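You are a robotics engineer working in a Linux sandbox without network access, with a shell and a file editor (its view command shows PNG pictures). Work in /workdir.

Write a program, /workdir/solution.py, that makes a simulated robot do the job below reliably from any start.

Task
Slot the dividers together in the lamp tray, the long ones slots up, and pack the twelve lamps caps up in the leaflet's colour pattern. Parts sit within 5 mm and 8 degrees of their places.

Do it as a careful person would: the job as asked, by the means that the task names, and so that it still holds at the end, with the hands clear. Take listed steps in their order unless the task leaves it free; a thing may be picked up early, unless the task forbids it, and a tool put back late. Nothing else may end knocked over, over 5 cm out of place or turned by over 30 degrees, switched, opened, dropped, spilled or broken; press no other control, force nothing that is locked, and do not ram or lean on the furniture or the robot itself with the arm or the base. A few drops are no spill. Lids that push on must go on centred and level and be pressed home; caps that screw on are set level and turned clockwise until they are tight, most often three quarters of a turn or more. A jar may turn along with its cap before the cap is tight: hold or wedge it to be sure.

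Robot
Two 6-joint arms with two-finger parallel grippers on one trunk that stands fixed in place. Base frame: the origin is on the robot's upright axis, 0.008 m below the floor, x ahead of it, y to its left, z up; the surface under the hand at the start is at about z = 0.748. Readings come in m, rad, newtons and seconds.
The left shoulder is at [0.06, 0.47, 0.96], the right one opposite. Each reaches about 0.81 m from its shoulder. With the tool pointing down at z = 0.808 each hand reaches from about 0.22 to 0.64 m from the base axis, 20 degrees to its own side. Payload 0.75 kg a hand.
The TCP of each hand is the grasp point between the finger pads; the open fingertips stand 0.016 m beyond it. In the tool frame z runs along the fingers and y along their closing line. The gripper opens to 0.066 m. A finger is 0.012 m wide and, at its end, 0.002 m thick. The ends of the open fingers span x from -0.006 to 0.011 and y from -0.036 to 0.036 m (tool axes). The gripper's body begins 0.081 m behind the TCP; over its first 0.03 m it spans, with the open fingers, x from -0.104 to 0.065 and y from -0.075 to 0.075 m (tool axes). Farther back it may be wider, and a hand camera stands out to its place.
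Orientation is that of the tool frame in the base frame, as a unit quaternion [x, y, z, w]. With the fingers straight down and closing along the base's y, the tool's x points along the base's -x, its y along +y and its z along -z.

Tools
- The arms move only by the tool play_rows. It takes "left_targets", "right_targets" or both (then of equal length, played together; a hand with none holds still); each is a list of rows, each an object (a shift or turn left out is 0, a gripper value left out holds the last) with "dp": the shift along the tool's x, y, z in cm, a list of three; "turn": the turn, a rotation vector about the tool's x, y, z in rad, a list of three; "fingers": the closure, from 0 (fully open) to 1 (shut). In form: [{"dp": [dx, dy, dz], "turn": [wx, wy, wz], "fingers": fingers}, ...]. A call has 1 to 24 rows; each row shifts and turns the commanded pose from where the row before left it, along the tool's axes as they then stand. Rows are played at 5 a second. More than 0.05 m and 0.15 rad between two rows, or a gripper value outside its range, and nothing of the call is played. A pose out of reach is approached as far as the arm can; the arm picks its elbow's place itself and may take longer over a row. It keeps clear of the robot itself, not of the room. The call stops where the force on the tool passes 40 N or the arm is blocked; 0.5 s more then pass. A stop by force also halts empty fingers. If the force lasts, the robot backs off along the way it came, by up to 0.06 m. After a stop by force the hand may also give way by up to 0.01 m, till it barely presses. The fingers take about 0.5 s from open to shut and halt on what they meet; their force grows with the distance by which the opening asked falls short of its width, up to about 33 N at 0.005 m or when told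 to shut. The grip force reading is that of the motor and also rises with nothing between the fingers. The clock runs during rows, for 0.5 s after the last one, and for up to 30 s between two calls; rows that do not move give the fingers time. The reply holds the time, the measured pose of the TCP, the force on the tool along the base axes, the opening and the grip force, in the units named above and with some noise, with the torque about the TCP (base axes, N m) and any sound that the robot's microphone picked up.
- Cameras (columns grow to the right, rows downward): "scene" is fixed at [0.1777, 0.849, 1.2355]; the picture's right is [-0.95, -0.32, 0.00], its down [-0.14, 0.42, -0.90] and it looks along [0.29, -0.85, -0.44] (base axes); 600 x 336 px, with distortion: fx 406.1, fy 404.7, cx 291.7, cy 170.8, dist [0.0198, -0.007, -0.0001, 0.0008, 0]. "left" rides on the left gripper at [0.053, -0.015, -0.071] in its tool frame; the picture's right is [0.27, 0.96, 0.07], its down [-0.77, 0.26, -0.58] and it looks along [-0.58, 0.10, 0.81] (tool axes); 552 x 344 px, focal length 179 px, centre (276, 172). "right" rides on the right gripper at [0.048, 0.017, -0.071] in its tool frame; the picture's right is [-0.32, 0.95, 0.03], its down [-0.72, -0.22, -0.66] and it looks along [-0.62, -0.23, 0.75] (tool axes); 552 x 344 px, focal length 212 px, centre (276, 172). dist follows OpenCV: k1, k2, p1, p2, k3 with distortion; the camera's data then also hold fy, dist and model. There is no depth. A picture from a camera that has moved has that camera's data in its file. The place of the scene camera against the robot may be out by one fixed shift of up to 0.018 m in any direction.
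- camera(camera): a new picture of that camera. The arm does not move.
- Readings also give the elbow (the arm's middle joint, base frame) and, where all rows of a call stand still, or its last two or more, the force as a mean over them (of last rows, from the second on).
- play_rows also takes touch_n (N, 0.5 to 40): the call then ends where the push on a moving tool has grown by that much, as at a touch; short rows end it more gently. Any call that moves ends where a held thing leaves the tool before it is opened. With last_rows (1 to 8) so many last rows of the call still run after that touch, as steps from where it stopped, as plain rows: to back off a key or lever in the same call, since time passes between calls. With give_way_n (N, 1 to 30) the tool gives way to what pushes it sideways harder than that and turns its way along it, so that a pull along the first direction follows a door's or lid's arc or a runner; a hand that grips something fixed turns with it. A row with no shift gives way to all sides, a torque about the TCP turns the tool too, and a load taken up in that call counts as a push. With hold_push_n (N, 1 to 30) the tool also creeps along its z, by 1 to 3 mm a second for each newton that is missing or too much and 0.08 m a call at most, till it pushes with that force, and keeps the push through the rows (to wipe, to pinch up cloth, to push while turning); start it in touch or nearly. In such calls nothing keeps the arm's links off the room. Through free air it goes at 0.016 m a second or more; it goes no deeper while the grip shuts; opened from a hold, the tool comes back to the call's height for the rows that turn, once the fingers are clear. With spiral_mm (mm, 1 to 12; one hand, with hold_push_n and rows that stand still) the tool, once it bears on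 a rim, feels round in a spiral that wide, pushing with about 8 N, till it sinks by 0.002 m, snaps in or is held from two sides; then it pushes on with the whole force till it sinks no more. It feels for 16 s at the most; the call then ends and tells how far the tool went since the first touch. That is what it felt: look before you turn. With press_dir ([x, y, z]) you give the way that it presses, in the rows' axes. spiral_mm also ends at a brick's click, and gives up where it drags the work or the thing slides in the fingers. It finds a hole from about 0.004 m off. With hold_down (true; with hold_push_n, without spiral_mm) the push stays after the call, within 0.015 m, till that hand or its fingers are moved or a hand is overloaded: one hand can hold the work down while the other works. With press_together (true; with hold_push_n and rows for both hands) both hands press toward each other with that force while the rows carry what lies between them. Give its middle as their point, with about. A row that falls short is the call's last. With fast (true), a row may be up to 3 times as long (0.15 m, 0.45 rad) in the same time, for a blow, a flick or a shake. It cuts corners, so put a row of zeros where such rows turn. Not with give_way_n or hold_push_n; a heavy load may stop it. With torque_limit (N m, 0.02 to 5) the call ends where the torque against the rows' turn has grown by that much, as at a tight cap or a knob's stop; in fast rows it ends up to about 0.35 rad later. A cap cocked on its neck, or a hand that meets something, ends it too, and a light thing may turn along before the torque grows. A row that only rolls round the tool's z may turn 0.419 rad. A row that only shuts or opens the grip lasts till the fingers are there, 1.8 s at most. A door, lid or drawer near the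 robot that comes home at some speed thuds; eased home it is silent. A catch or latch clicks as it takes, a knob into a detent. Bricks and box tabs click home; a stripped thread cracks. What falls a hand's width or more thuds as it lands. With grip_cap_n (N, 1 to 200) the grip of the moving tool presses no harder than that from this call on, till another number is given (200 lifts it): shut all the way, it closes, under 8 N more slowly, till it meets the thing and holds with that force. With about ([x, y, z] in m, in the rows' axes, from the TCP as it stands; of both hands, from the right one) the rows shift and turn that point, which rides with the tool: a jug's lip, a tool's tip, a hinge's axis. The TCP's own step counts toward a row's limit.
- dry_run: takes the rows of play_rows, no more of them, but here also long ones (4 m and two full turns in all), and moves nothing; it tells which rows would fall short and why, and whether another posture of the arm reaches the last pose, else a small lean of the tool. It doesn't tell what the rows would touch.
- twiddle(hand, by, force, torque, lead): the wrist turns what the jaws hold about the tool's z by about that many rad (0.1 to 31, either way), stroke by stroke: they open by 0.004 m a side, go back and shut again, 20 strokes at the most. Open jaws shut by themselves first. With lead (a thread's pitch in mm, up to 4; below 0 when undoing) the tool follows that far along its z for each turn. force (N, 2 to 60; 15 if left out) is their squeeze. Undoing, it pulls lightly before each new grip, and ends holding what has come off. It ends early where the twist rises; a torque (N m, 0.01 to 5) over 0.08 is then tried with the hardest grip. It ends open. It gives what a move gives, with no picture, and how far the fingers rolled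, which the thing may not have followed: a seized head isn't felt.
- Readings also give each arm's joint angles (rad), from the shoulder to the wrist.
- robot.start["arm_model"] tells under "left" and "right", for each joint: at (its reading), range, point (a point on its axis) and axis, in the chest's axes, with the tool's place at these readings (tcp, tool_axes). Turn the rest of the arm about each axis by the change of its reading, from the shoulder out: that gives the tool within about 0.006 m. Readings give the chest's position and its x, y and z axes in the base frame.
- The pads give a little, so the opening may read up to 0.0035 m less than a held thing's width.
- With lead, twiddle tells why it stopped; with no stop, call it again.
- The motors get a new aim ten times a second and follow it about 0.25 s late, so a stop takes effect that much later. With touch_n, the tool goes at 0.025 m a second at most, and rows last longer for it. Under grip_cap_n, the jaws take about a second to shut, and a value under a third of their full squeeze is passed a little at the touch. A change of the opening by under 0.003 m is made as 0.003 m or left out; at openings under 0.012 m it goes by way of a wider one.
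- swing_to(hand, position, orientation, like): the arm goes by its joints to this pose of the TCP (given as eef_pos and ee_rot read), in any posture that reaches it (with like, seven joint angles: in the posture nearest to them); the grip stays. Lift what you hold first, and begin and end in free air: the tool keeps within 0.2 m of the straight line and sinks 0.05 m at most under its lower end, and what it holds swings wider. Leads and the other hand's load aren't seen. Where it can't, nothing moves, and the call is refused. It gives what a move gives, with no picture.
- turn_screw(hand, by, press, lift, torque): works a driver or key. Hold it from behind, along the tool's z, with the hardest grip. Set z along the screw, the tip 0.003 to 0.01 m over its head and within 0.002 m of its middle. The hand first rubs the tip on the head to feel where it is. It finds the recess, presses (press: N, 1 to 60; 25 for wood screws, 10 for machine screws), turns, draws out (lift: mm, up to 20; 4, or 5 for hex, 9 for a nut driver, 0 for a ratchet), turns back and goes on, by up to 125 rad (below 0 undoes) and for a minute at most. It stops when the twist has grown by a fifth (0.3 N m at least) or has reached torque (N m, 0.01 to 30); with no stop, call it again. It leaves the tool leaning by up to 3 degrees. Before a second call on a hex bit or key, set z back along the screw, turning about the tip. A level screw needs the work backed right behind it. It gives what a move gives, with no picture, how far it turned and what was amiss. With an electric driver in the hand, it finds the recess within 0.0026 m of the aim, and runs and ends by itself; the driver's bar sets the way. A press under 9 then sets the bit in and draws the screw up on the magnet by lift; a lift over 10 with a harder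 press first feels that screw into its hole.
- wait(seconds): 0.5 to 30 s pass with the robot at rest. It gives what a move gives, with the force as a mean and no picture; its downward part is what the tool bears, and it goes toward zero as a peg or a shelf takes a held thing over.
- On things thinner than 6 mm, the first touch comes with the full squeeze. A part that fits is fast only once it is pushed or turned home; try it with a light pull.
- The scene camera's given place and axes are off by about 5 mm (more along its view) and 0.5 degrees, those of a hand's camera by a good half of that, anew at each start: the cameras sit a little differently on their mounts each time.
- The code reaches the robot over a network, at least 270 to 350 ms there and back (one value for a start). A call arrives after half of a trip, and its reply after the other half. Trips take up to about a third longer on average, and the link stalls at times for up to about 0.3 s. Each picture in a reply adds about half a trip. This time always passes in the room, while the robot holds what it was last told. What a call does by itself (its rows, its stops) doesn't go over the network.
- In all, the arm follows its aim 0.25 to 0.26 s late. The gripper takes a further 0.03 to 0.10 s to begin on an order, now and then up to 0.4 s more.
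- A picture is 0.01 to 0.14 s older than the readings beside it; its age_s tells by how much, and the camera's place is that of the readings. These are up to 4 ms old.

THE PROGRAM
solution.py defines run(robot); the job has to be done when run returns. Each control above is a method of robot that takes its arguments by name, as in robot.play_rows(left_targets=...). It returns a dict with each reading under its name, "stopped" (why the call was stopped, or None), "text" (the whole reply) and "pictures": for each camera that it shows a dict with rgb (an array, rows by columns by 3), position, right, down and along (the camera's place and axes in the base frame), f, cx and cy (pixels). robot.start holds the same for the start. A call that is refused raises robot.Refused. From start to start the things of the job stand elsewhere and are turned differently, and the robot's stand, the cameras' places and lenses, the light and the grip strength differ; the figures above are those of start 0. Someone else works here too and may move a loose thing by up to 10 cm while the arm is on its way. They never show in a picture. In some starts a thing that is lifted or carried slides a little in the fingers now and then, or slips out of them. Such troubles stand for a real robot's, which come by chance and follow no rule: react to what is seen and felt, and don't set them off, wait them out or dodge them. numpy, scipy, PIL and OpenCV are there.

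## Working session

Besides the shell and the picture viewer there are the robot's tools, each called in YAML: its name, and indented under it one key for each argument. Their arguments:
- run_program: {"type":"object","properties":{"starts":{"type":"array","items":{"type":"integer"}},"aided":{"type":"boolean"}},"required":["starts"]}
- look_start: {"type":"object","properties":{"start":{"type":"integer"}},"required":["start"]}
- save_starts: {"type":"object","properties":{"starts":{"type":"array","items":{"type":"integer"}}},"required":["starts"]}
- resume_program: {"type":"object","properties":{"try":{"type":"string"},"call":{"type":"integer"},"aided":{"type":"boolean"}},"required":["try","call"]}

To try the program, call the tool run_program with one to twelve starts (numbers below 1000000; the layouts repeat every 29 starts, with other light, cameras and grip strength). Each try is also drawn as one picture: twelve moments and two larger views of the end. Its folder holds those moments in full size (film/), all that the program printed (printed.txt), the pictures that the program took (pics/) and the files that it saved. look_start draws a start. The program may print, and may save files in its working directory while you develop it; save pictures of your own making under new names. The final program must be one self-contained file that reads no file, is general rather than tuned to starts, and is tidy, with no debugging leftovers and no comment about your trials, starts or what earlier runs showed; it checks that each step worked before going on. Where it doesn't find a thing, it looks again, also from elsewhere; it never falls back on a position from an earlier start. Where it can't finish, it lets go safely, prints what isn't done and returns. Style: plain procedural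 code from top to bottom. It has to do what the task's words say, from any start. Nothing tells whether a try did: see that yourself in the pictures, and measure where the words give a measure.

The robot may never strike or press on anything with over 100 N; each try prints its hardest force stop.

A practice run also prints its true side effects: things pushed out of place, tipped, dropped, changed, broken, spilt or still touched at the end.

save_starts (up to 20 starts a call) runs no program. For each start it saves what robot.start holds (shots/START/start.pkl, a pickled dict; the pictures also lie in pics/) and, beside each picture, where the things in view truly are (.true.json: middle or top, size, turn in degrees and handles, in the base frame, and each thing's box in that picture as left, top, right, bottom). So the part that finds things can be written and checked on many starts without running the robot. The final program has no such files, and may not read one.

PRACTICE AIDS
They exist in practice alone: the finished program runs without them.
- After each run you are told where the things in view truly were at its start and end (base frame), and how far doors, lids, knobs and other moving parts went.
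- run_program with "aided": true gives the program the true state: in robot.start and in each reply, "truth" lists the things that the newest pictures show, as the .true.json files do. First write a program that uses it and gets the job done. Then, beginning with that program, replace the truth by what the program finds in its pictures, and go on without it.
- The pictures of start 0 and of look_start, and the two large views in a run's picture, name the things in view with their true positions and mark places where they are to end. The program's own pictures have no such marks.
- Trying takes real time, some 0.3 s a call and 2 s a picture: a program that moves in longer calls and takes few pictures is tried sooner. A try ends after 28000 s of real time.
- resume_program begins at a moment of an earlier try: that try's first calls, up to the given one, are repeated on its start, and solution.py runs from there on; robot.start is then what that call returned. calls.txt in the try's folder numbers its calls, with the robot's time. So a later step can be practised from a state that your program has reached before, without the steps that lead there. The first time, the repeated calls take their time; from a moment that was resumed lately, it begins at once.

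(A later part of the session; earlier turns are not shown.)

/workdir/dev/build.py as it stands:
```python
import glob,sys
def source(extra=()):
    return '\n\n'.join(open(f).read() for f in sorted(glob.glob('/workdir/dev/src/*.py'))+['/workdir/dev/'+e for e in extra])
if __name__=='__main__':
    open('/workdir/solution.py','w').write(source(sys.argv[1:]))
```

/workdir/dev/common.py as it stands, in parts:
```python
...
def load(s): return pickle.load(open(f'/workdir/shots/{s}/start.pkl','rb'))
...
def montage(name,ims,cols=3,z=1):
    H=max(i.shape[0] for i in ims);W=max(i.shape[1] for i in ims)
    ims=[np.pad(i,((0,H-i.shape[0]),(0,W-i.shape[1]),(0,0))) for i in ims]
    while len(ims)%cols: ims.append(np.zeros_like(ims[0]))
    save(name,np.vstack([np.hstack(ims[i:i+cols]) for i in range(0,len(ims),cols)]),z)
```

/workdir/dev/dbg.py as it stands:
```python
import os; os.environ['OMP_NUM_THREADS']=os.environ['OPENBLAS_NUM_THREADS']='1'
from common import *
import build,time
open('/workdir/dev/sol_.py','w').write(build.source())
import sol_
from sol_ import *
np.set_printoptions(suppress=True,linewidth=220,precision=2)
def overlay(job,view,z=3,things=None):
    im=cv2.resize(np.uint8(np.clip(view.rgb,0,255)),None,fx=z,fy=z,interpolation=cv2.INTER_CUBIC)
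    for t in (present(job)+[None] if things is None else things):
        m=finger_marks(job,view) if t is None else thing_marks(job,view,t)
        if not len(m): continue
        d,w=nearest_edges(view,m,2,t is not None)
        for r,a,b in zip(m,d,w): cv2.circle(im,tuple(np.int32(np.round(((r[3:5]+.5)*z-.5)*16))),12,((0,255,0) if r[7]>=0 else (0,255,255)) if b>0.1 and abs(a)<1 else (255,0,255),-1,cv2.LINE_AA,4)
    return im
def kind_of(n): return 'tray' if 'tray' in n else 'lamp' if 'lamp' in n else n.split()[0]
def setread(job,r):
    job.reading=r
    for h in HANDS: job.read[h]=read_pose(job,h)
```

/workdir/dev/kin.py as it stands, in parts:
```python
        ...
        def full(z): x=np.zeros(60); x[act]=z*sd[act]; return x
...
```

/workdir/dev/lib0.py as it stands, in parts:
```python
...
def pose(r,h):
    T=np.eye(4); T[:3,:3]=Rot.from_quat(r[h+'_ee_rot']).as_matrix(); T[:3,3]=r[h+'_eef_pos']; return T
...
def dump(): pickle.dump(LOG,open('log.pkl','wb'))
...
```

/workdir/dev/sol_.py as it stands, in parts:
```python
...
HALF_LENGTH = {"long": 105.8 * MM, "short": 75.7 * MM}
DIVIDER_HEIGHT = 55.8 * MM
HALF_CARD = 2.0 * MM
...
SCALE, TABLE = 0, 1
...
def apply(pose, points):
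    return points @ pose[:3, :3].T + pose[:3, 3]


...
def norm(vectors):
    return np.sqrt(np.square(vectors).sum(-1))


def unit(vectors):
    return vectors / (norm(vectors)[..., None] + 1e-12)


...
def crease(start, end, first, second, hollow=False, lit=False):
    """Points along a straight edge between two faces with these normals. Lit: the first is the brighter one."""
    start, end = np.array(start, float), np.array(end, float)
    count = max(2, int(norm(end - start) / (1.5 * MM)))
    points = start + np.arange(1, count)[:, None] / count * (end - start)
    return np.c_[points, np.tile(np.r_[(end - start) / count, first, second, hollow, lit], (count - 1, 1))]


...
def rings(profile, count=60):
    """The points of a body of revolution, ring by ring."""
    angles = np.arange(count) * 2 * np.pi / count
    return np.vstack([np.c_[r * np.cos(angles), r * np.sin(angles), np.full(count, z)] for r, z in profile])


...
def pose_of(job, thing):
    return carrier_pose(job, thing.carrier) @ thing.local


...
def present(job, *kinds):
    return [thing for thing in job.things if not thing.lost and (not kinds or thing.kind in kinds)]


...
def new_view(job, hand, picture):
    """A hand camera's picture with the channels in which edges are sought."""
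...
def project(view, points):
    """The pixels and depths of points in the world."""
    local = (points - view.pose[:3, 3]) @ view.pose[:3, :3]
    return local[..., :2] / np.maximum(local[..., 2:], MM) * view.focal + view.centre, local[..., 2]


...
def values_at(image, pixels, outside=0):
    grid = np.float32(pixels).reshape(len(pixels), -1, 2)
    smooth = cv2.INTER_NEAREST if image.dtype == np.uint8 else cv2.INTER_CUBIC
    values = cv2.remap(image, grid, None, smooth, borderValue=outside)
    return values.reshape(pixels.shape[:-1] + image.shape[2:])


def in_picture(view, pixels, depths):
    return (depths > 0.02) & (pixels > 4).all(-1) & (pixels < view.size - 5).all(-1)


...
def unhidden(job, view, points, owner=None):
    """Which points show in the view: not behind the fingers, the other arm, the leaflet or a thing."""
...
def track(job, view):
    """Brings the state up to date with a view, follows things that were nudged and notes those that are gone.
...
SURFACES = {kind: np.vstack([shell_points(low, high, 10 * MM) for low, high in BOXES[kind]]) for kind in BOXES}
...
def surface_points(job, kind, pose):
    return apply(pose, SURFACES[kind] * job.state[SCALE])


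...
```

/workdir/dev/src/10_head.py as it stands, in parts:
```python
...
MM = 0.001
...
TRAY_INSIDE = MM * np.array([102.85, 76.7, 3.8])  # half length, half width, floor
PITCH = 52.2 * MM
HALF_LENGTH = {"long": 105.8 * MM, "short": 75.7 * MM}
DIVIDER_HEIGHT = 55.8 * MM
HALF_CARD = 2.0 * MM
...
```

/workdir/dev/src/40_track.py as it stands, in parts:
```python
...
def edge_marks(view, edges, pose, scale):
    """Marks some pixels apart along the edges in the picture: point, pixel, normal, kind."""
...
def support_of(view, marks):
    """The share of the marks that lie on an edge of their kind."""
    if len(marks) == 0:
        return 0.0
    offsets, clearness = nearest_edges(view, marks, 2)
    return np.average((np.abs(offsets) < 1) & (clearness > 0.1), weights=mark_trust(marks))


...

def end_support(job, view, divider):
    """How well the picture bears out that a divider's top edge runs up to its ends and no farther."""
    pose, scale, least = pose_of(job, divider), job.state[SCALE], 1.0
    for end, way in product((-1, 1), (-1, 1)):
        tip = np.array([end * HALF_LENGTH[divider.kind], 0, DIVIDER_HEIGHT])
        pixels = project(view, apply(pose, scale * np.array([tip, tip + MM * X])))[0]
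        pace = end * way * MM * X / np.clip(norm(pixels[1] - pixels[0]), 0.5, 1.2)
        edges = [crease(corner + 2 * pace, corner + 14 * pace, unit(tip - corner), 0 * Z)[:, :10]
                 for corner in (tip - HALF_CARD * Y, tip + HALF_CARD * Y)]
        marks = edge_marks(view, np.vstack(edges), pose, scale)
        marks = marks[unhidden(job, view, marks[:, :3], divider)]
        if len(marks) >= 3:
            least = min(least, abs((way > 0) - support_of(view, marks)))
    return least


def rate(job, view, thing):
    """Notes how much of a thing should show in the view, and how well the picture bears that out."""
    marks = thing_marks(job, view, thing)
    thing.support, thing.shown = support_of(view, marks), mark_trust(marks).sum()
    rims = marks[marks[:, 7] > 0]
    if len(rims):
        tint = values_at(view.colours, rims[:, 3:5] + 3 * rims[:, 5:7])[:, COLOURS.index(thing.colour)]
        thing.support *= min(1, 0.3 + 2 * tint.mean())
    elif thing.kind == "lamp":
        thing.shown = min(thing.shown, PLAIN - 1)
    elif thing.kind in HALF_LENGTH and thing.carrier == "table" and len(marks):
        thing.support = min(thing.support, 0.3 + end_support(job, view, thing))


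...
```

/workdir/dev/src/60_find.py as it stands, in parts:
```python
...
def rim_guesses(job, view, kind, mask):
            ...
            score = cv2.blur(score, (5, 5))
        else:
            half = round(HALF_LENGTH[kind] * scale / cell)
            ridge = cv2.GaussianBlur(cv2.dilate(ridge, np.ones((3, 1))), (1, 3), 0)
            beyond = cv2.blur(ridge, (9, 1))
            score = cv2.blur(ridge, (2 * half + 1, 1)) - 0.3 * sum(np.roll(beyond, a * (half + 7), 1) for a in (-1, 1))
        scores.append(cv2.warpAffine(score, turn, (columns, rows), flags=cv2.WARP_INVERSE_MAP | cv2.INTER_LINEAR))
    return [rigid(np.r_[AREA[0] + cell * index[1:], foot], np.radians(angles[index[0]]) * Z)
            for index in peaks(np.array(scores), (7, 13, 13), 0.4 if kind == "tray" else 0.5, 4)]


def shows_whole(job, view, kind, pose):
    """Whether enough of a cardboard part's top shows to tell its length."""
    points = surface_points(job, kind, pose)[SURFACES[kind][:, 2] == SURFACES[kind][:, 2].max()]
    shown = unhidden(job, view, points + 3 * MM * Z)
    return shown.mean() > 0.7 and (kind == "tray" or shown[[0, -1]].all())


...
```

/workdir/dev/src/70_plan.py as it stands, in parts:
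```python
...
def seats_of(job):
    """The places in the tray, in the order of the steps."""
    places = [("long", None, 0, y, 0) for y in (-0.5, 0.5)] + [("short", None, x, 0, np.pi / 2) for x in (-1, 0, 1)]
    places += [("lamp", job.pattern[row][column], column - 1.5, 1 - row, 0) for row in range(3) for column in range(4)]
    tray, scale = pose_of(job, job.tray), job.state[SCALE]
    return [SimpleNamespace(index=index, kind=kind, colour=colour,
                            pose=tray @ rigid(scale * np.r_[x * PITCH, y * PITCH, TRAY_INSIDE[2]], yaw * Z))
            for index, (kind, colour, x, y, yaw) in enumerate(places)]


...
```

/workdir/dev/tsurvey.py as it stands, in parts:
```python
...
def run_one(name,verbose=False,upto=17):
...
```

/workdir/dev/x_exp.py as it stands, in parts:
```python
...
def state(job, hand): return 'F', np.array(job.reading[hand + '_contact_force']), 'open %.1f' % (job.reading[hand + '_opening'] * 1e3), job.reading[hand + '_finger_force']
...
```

View /workdir/view/a.png

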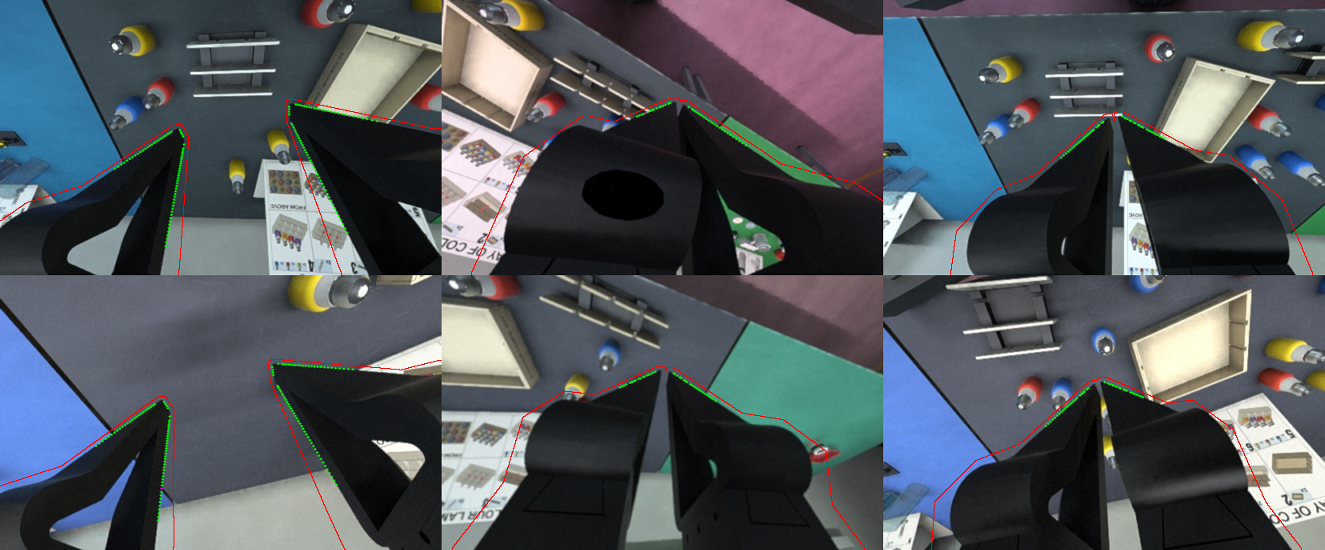

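```bash
cd /workdir/dev; python3 - <<'E'
s=open('src/60_find.py').read()
s=s.replace('''return shown.mean() > 0.7 and (kind == "tray" or shown[[0, -1]].all())''','''return shown.mean() > 0.45 and (kind == "tray" or shown[[0, -1]].all())''')
open('src/60_find.py','w').write(s)
E
cat > src/65_leaflet.py <<'E'
# ---------------------------------------------------------------- the leaflet

SLANT = np.radians(60)
# Places on the leaflet: to the right of its middle and up from its foot, in widths.
LEAFLET_GRID = np.array(list(product(np.linspace(-0.5, 0.5, 9), np.linspace(0, 0.707, 7))))
LEAFLET_RIM = np.array([[side / 2, up, side, 0] for side in (-1, 1) for up in np.linspace(0.02, 0.45, 16)]
                       + [[right, 0, 0, -1] for right in np.linspace(-0.48, 0.48, 32)])  # place, outward
RING_PLACES = np.array([[column - 1.5, 1 - row] for row in range(3) for column in range(4)])
PLAN_MIDDLE, PLAN_PITCH = np.array([0.36, 0.14]), 0.05  # of the drawing of the full tray from above


def leaflet_points(job, leaflets, places):
    """Where these places lie for one or many leaflets, each given as x, y, yaw and width."""
    x, y, yaw, width = np.moveaxis(leaflets[..., None], -2, 0)
    right, up = width * places[:, 0], width * places[:, 1]
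    back = up * np.cos(SLANT)
    return np.stack([x + back * np.cos(yaw) + right * np.sin(yaw), y + back * np.sin(yaw) - right * np.cos(yaw),
                     job.state[TABLE] + up * np.sin(SLANT)], axis=-1)


def rim_contrast(job, views, leaflets, gap):
    """For each leaflet and place on its rim, how much brighter the views are inside than outside."""
    places = np.vstack([LEAFLET_RIM[:, :2] + side * gap * LEAFLET_RIM[:, 2:] for side in (-1, 1)])
    points = leaflet_points(job, leaflets, places)
    total, count = 0, 0
    for view in views:
        pixels, depths = project(view, points)
        shown = np.logical_and(*np.hsplit(in_picture(view, pixels, depths) & (values_at(view.fingers, pixels) == 0), 2))
        total, count = total + shown * np.subtract(*np.hsplit(values_at(view.grey, pixels), 2)), count + shown
    return total / np.maximum(count, 1)


def fit_leaflet(job, views):
    """The slanting white board that best explains the views, or None unless its foot and both sides show."""
    leaflets = job.random.uniform([0.55, -0.45, -0.6, 0.36], [0.85, 0.45, 0.6, 0.5], (8000, 4))
    for gap in 0.05 * 0.85 ** np.arange(14):
        contrast = rim_contrast(job, views, leaflets, gap)
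        order = np.argsort(-contrast.sum(1))[:30]
        best, contrast = leaflets[order[0]], contrast[order[0]]
        leaflets = np.repeat(leaflets[order], 40, axis=0)
        leaflets[1:] += job.random.standard_t(2, leaflets[1:].shape) * gap * [0.15, 0.3, 0.8, 0.4]
    return best if contrast.reshape(4, -1).mean(1).min() > 15 and 0.3 < best[3] < 0.56 else None
E
cat > t3.py <<'E'
from tsurvey import *
LEAF=pickle.load(open('leaf.pkl','rb'))
for n in sys.argv[1:]:
    n=n.split('/')[-1]; job,P=run_one(n); job.robot=None; pickle.dump((job,P),open('/tmp/%s.pkl'%n,'wb'))
E
ls -d ../runs/012_* | xargs -P2 -n2 python3 t3.py | sort
cat > t4.py <<'E'
from dbg import *
LEAF=pickle.load(open('leaf.pkl','rb')); ims=[]
for f in sorted(glob.glob('/tmp/012_*.pkl')):
    job,P=pickle.load(open(f,'rb')); views=[]
    for i in (5,6,12,13,15):
        p=P[i]; setread(job,p['read']); v=new_view(job,p['cam'],p); track(job,v); views.append(v)
    t=time.time(); l=fit_leaflet(job,views); print(f,None if l is None else l*1e3,np.array(LEAF[int(f[-6:-4])%29][:4])*1e3,'%.1fs'%(time.time()-t))
    if l is None: continue
    u,w=np.meshgrid(np.arange(.2,.52,.001),np.arange(.3,-.02,-.001)); pts=leaflet_points(job,l,np.c_[u.ravel(),w.ravel()])
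    v=max(views,key=lambda v:unhidden(job,v,pts[::97]).mean()**3/norm(v.pose[:3,3]-pts.mean(0)))
    ims.append(np.uint8(np.clip(values_at(v.rgb,project(v,pts.reshape(*u.shape,3))[0]),0,255)))
montage('a.png',ims,4,1)
E
python3 t4.py
```

```text
012_start31 14s 1204 1239 123b 123b 123b 123b 123b 123c 123c 123c 123c 123c 123c 123c | mean [-3.75 -8.29  2.19] res 0.9 scale 0.951/0.955 min sight 2
012_start35 20s 1205 122b 122c 122c 122c 122c 122c 123c 123c 123c 123c 123c 123c 123c | mean [ 5.35 13.01  2.11] res 1.1 scale 1.067/1.072 min sight 3
012_start38 24s 0003 1219 121b 121b 121b 121b 121b 123c 123c 123c 123c 123c 123c 123c | mean [ 1.58 -1.34 -1.16] res 1.5 scale 0.937/0.941 min sight 1
012_start42 36s 0003 1108 110b 110b 110b 110b 110b 112c 122c 122c 122c 122c 122c 122c | mean [11.18  9.39  1.77] res 48.7 scale 1.051/1.054 min sight 0
012_start44 12s 1103 1236 123b 123b 123b 123b 123b 123c 123c 123c 123c 123c 123c 123c | mean [-2.23 -2.47 -0.48] res 1.4 scale 1.036/1.041 min sight 1
012_start49 20s 1103 1209 120a 120a 120a 120a 120a 123c 123c 123c 123c 123c 123c 123c | mean [-3.08 -4.58  0.68] res 4.7 scale 1.075/1.081 min sight 1
012_start51 33s 1012 1125 1128 1128 1128 1128 1128 113b 113c 113c 113c 113c 113c 112c | mean [ 3.11 -4.74  2.19] res 40.9 scale 1.074/1.077 min sight 0
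012_start55 17s 1203 1228 122b 122b 122b 122b 122b 122b 123c 123c 123c 123c 123c 123c | mean [ 3.56  3.71 -0.72] res 1.0 scale 0.973/0.977 min sight 2
/tmp/012_start31.pkl [ 665.5   -40.4  -431.7   406.35] [ 666.72  -64.43 -406.31  418.66] 1.2s
/tmp/012_start35.pkl [726.37  68.48 194.76 413.13] [736.65 136.25 108.08 496.39] 1.2s
/tmp/012_start38.pkl [ 691.07 -142.22 -260.09  430.54] [ 706.22 -198.27 -247.96  451.83] 1.1s
/tmp/012_start42.pkl [684.23 -91.5   58.22 419.17] [654.24 -82.17 680.74 295.11] 1.1s
/tmp/012_start44.pkl [ 721.61 -259.66 -326.76  421.49] [ 749.91 -312.9  -280.3   447.94] 1.2s
/tmp/012_start49.pkl [ 715.56  -42.91 -251.17  402.12] [ 753.09 -724.56   17.38 1823.01] 1.2s
/tmp/012_start51.pkl [ 746.23 -120.78 -269.39  439.67] [ 759.17  -78.51 -254.59  444.54] 1.1s
/tmp/012_start55.pkl [741.68 138.38 -28.15 401.55] [756.89 117.94 -51.06 398.23] 1.1s
```

View /workdir/view/a.png

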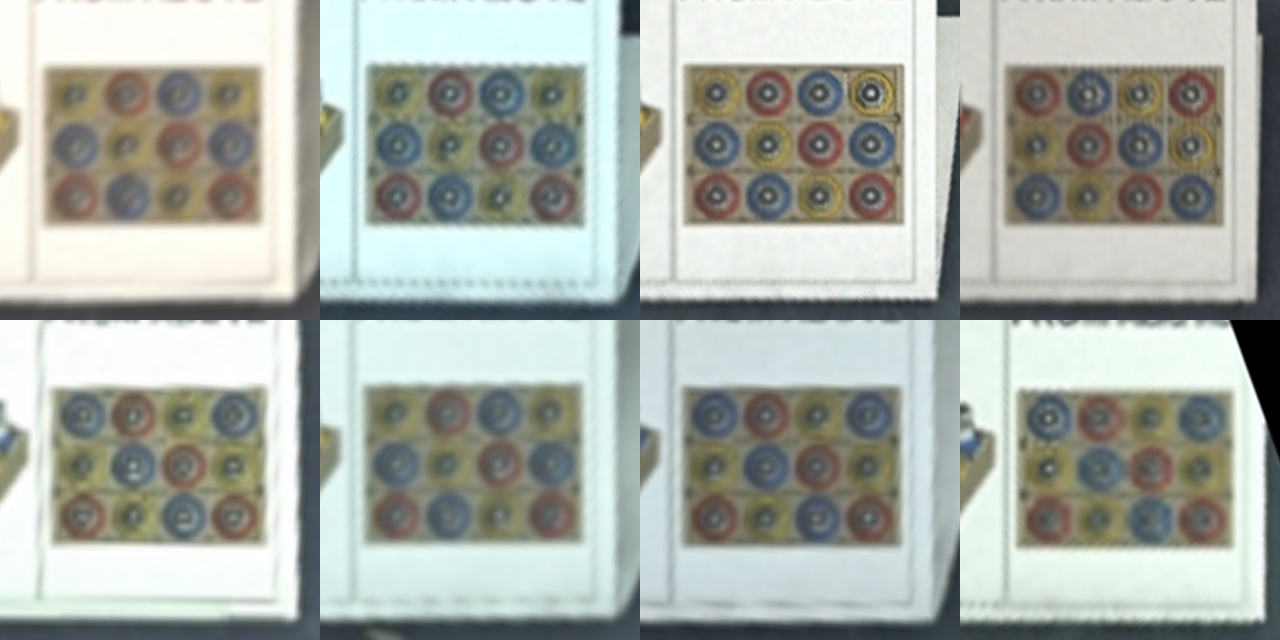

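```bash
cd /workdir/dev; python3 - <<'E'
s=open('src/65_leaflet.py').read()
s=s.replace('''RING_PLACES = np.array([[column - 1.5, 1 - row] for row in range(3) for column in range(4)])
PLAN_MIDDLE, PLAN_PITCH = np.array([0.36, 0.14]), 0.05  # of the drawing of the full tray from above
''','''DRAWN_LAMPS = np.vstack([[0.354, 0.155] + 0.0515 * cell + rings([[0.018, 0]], 16)[:, :2] for cell in CELLS])
''')
s+='''

def read_pattern(job, view):
    """The colours in the leaflet's drawing of the tray from above, cell by cell, or None where they aren't plain."""
    if not unhidden(job, view, leaflet_points(job, job.leaflet, DRAWN_LAMPS) + 10 * MM * Z).all():
        return None
    readings = []
    for shift in product(np.linspace(-0.018, 0.018, 13), repeat=2):
        pixels = project(view, leaflet_points(job, job.leaflet, DRAWN_LAMPS + shift))[0]
        red, green, blue = np.log(values_at(view.rgb, pixels).reshape(len(CELLS), -1, 3).mean(1).clip(5)).T
        readings.append(np.array([red - green, blue - (red + green) / 2]))
    pattern = np.full(len(CELLS), "yellow")
    for colour, tints in zip(("red", "blue"), max(readings, key=lambda reading: reading.var(1).sum())):
        ranked = np.sort(tints)
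        count = sum(lamp.colour == colour for lamp in present(job, "lamp"))
        if not 0 < count < len(CELLS) or ranked[-count] - ranked[-count - 1] < 0.2 * np.ptp(ranked):
            return None
        pattern[tints >= ranked[-count]] = colour
    return pattern.tolist() if sorted(pattern) == sorted(lamp.colour for lamp in present(job, "lamp")) else None
'''
open('src/65_leaflet.py','w').write(s)
s=open('src/10_head.py').read()
s=s.replace('''PITCH = 52.2 * MM
''','''PITCH = 52.2 * MM
CELLS = np.array([[column - 1.5, 1 - row] for row in range(3) for column in range(4)])  # in pitches
''')
open('src/10_head.py','w').write(s)
s=open('src/70_plan.py').read()
s=s.replace('''[("lamp", job.pattern[row][column], column - 1.5, 1 - row, 0) for row in range(3) for column in range(4)]''','''[("lamp", colour, x, y, 0) for colour, (x, y) in zip(job.pattern, CELLS)]''')
open('src/70_plan.py','w').write(s)
s=open('t4.py').read()
s=s.replace("    if l is None: continue\n","    if l is None: continue\n    job.leaflet=l; print([''.join(c[0] for c in read_pattern(job,v) or '-') for v in views])\n")
open('t4.py','w').write(s)
E
python3 t4.py | grep -v tmp; python3 tsurvey.py ../runs/012_start51; python3 -c "
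import cv2,numpy as np
a=cv2.imread('/workdir/view/a.png'); t=[a[344*(i//3):344*(i//3)+200,552*(i%3):552*(i%3+1)] for i in range(14)]
cv2.imwrite('/workdir/view/a.png',np.vstack([np.hstack([t[i] for i in r]) for r in ((0,1,2),(5,6,7),(8,11,13))]))"
```

```text
['yrbybyrbrbyr', '-', 'yrbybyrbrbyr', 'yrbybyrbrbyr', '-']
['yrbybyrbrbyr', '-', '-', 'yrbybyrbrbyr', '-']
['yrbybyrbrbyr', '-', 'yrbybyrbrbyr', 'yrbybyrbrbyr', 'yrbybyrbrbyr']
['rbyryrbybyrb', '-', '-', 'rbyryrbybyrb', 'rbyryrbybyrb']
['brybybryrybr', '-', 'brybybryrybr', '-', '-']
['yrbybyrbrbyr', '-', '-', 'yrbybyrbrbyr', 'yrbybyrbrbyr']
['brybybryrybr', '-', 'brybybryrybr', 'brybybryrybr', 'brybybryrybr']
['-', 'brybybryrybr', '-', '-', '-']
012_start51 32s 1012 1125 1128 1128 1128 1128 1128 113b 113c 113c 113c 113c 113c 112c | mean [ 3.11 -4.74  2.19] res 40.9 scale 1.074/1.077 min sight 0
```

View /workdir/view/a.png

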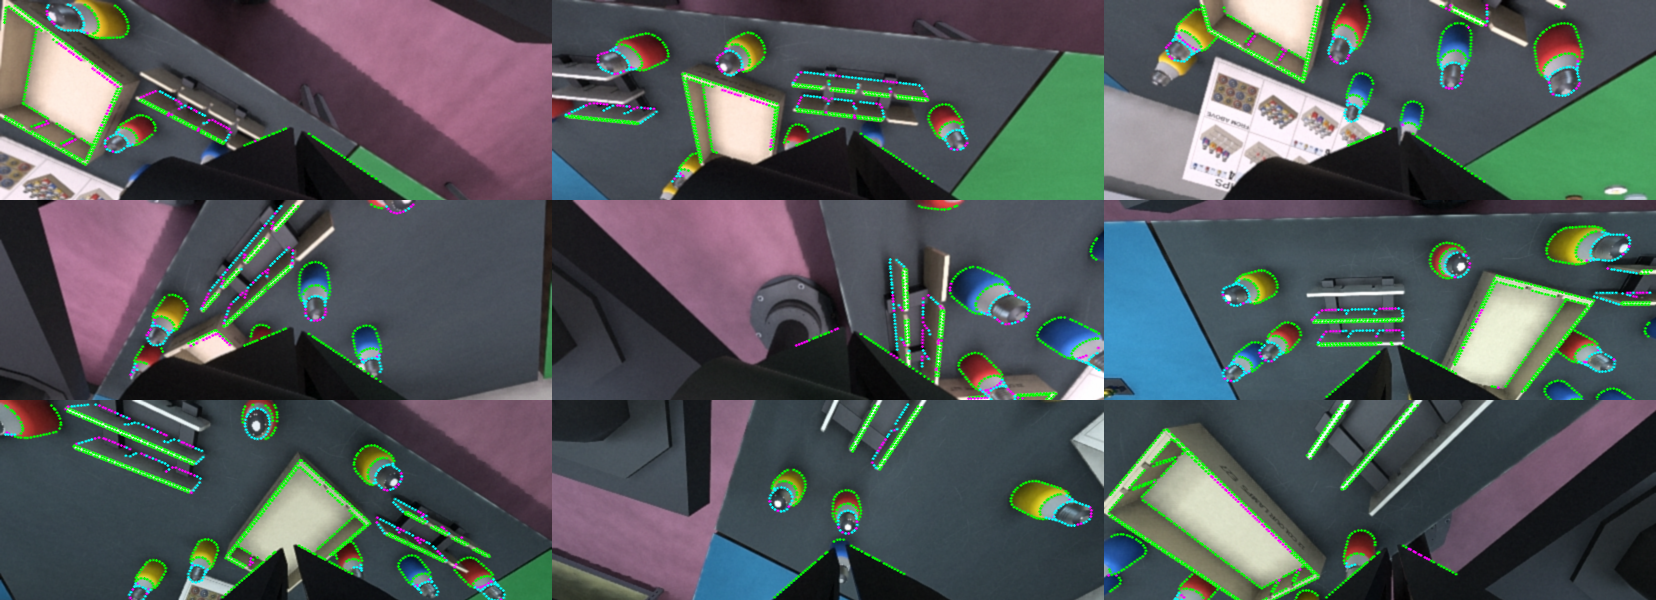

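```bash
cd /workdir/dev; python3 - <<'E'
s=open('src/40_track.py').read()
a=s.index('def end_support'); b=s.index('def rate(')
s=s[:a]+'''def end_support(job, view, divider):
    """How well the picture bears out that a divider's top edge runs up to its ends and no farther."""
    pose, scale, least = pose_of(job, divider), job.state[SCALE], 1.0
    for end, (near, far) in product((-1, 1), ((-3, -18), (4, 18), (18, 36))):
        tip = np.array([end * HALF_LENGTH[divider.kind], 0, DIVIDER_HEIGHT])
        edges = [crease(corner + end * near * MM * X, corner + end * far * MM * X, unit(tip - corner), 0 * Z)[:, :10]
                 for corner in (tip - HALF_CARD * Y, tip + HALF_CARD * Y)]
        marks = edge_marks(view, np.vstack(edges), pose, scale)
        marks = marks[unhidden(job, view, marks[:, :3], divider)]
        if len(marks) >= 3:
            least = min(least, abs((near > 0) - support_of(view, marks)))
    return least


'''+s[b:]
open('src/40_track.py','w').write(s)
s=open('src/60_find.py').read()
s=s.replace('''0.4 if kind == "tray" else 0.5, 4)]''','''0.4 if kind == "tray" else 0.5, 8)]''')
s=s.replace('''    points = surface_points(job, kind, pose)[SURFACES[kind][:, 2] == SURFACES[kind][:, 2].max()]
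    shown = unhidden(job, view, points + 3 * MM * Z)
''','''    top = SURFACES[kind][SURFACES[kind][:, 2] == SURFACES[kind][:, 2].max()] * [1.25 if kind == "short" else 1, 1, 1.05]
    shown = unhidden(job, view, apply(pose, top * job.state[SCALE]))
''')
open('src/60_find.py','w').write(s)
E
ls -d ../runs/012_* | xargs -P2 -n2 python3 t3.py | sort
```

```text
012_start31 11s 1204 1239 123b 123b 123b 123b 123b 123c 123c 123c 123c 123c 123c 123c | mean [-3.75 -8.29  2.19] res 0.9 scale 0.951/0.955 min sight 2
012_start35 19s 1205 121b 121c 121c 121c 121c 121c 122c 123c 123c 123c 123c 123c 123c | mean [ 5.58 13.61  2.12] res 1.1 scale 1.067/1.072 min sight 2
012_start38 18s 0003 1219 121b 121b 121b 121b 121b 123c 123c 123c 123c 123c 123c 123c | mean [ 1.57 -1.3  -1.14] res 1.7 scale 0.937/0.941 min sight 1
012_start42 34s 0003 1108 110b 110b 110b 110b 110b 112c 122c 122c 122c 122c 122c 122c | mean [11.17  9.41  1.78] res 48.7 scale 1.051/1.054 min sight 0
012_start44 20s 1103 1226 122b 122b 122b 122b 122b 123c 123c 123c 123c 123c 123c 123c | mean [-2.19 -2.7  -0.53] res 1.4 scale 1.036/1.041 min sight 1
012_start49 19s 1103 1209 120a 120a 120a 120a 120a 123c 123c 123c 123c 123c 123c 123c | mean [-3.04 -4.5   0.7 ] res 4.8 scale 1.075/1.081 min sight 1
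012_start51 19s 1002 1206 1208 1208 1208 1208 1208 123b 123c 123c 123c 123c 123c 123c | mean [  3.2  -10.51   2.11] res 1.9 scale 1.074/1.077 min sight 1
012_start55 13s 1203 1238 123b 123b 123b 123b 123b 123b 123c 123c 123c 123c 122c 122c | mean [ 1.27  3.64 -0.77] res 35.9 scale 0.974/0.977 min sight 2
```

```bash
cd /workdir/dev; cat > crop.py <<'E'
import cv2,numpy as np,sys
a=cv2.imread('/workdir/view/a.png'); I=[int(i) for i in sys.argv[2:]]
cv2.imwrite('/workdir/view/'+sys.argv[1],np.hstack([a[344*(i//3):344*(i//3)+220,552*(i%3):552*(i%3+1)] for i in I]))
E
python3 tsurvey.py ../runs/012_start55; python3 crop.py b.png 11 12 13;  python3 tsurvey.py ../runs/012_start49; python3 crop.py c.png 7 8 13; python3 -c "
import cv2,numpy as np
cv2.imwrite('/workdir/view/a.png',np.vstack([cv2.imread('/workdir/view/%s.png'%c) for c in 'bc']))"
```

```text
012_start55 13s 1203 1238 123b 123b 123b 123b 123b 123b 123c 123c 123c 123c 122c 122c | mean [ 1.27  3.64 -0.77] res 35.9 scale 0.974/0.977 min sight 2
012_start49 16s 1103 1209 120a 120a 120a 120a 120a 123c 123c 123c 123c 123c 123c 123c | mean [-3.04 -4.5   0.7 ] res 4.8 scale 1.075/1.081 min sight 1
```

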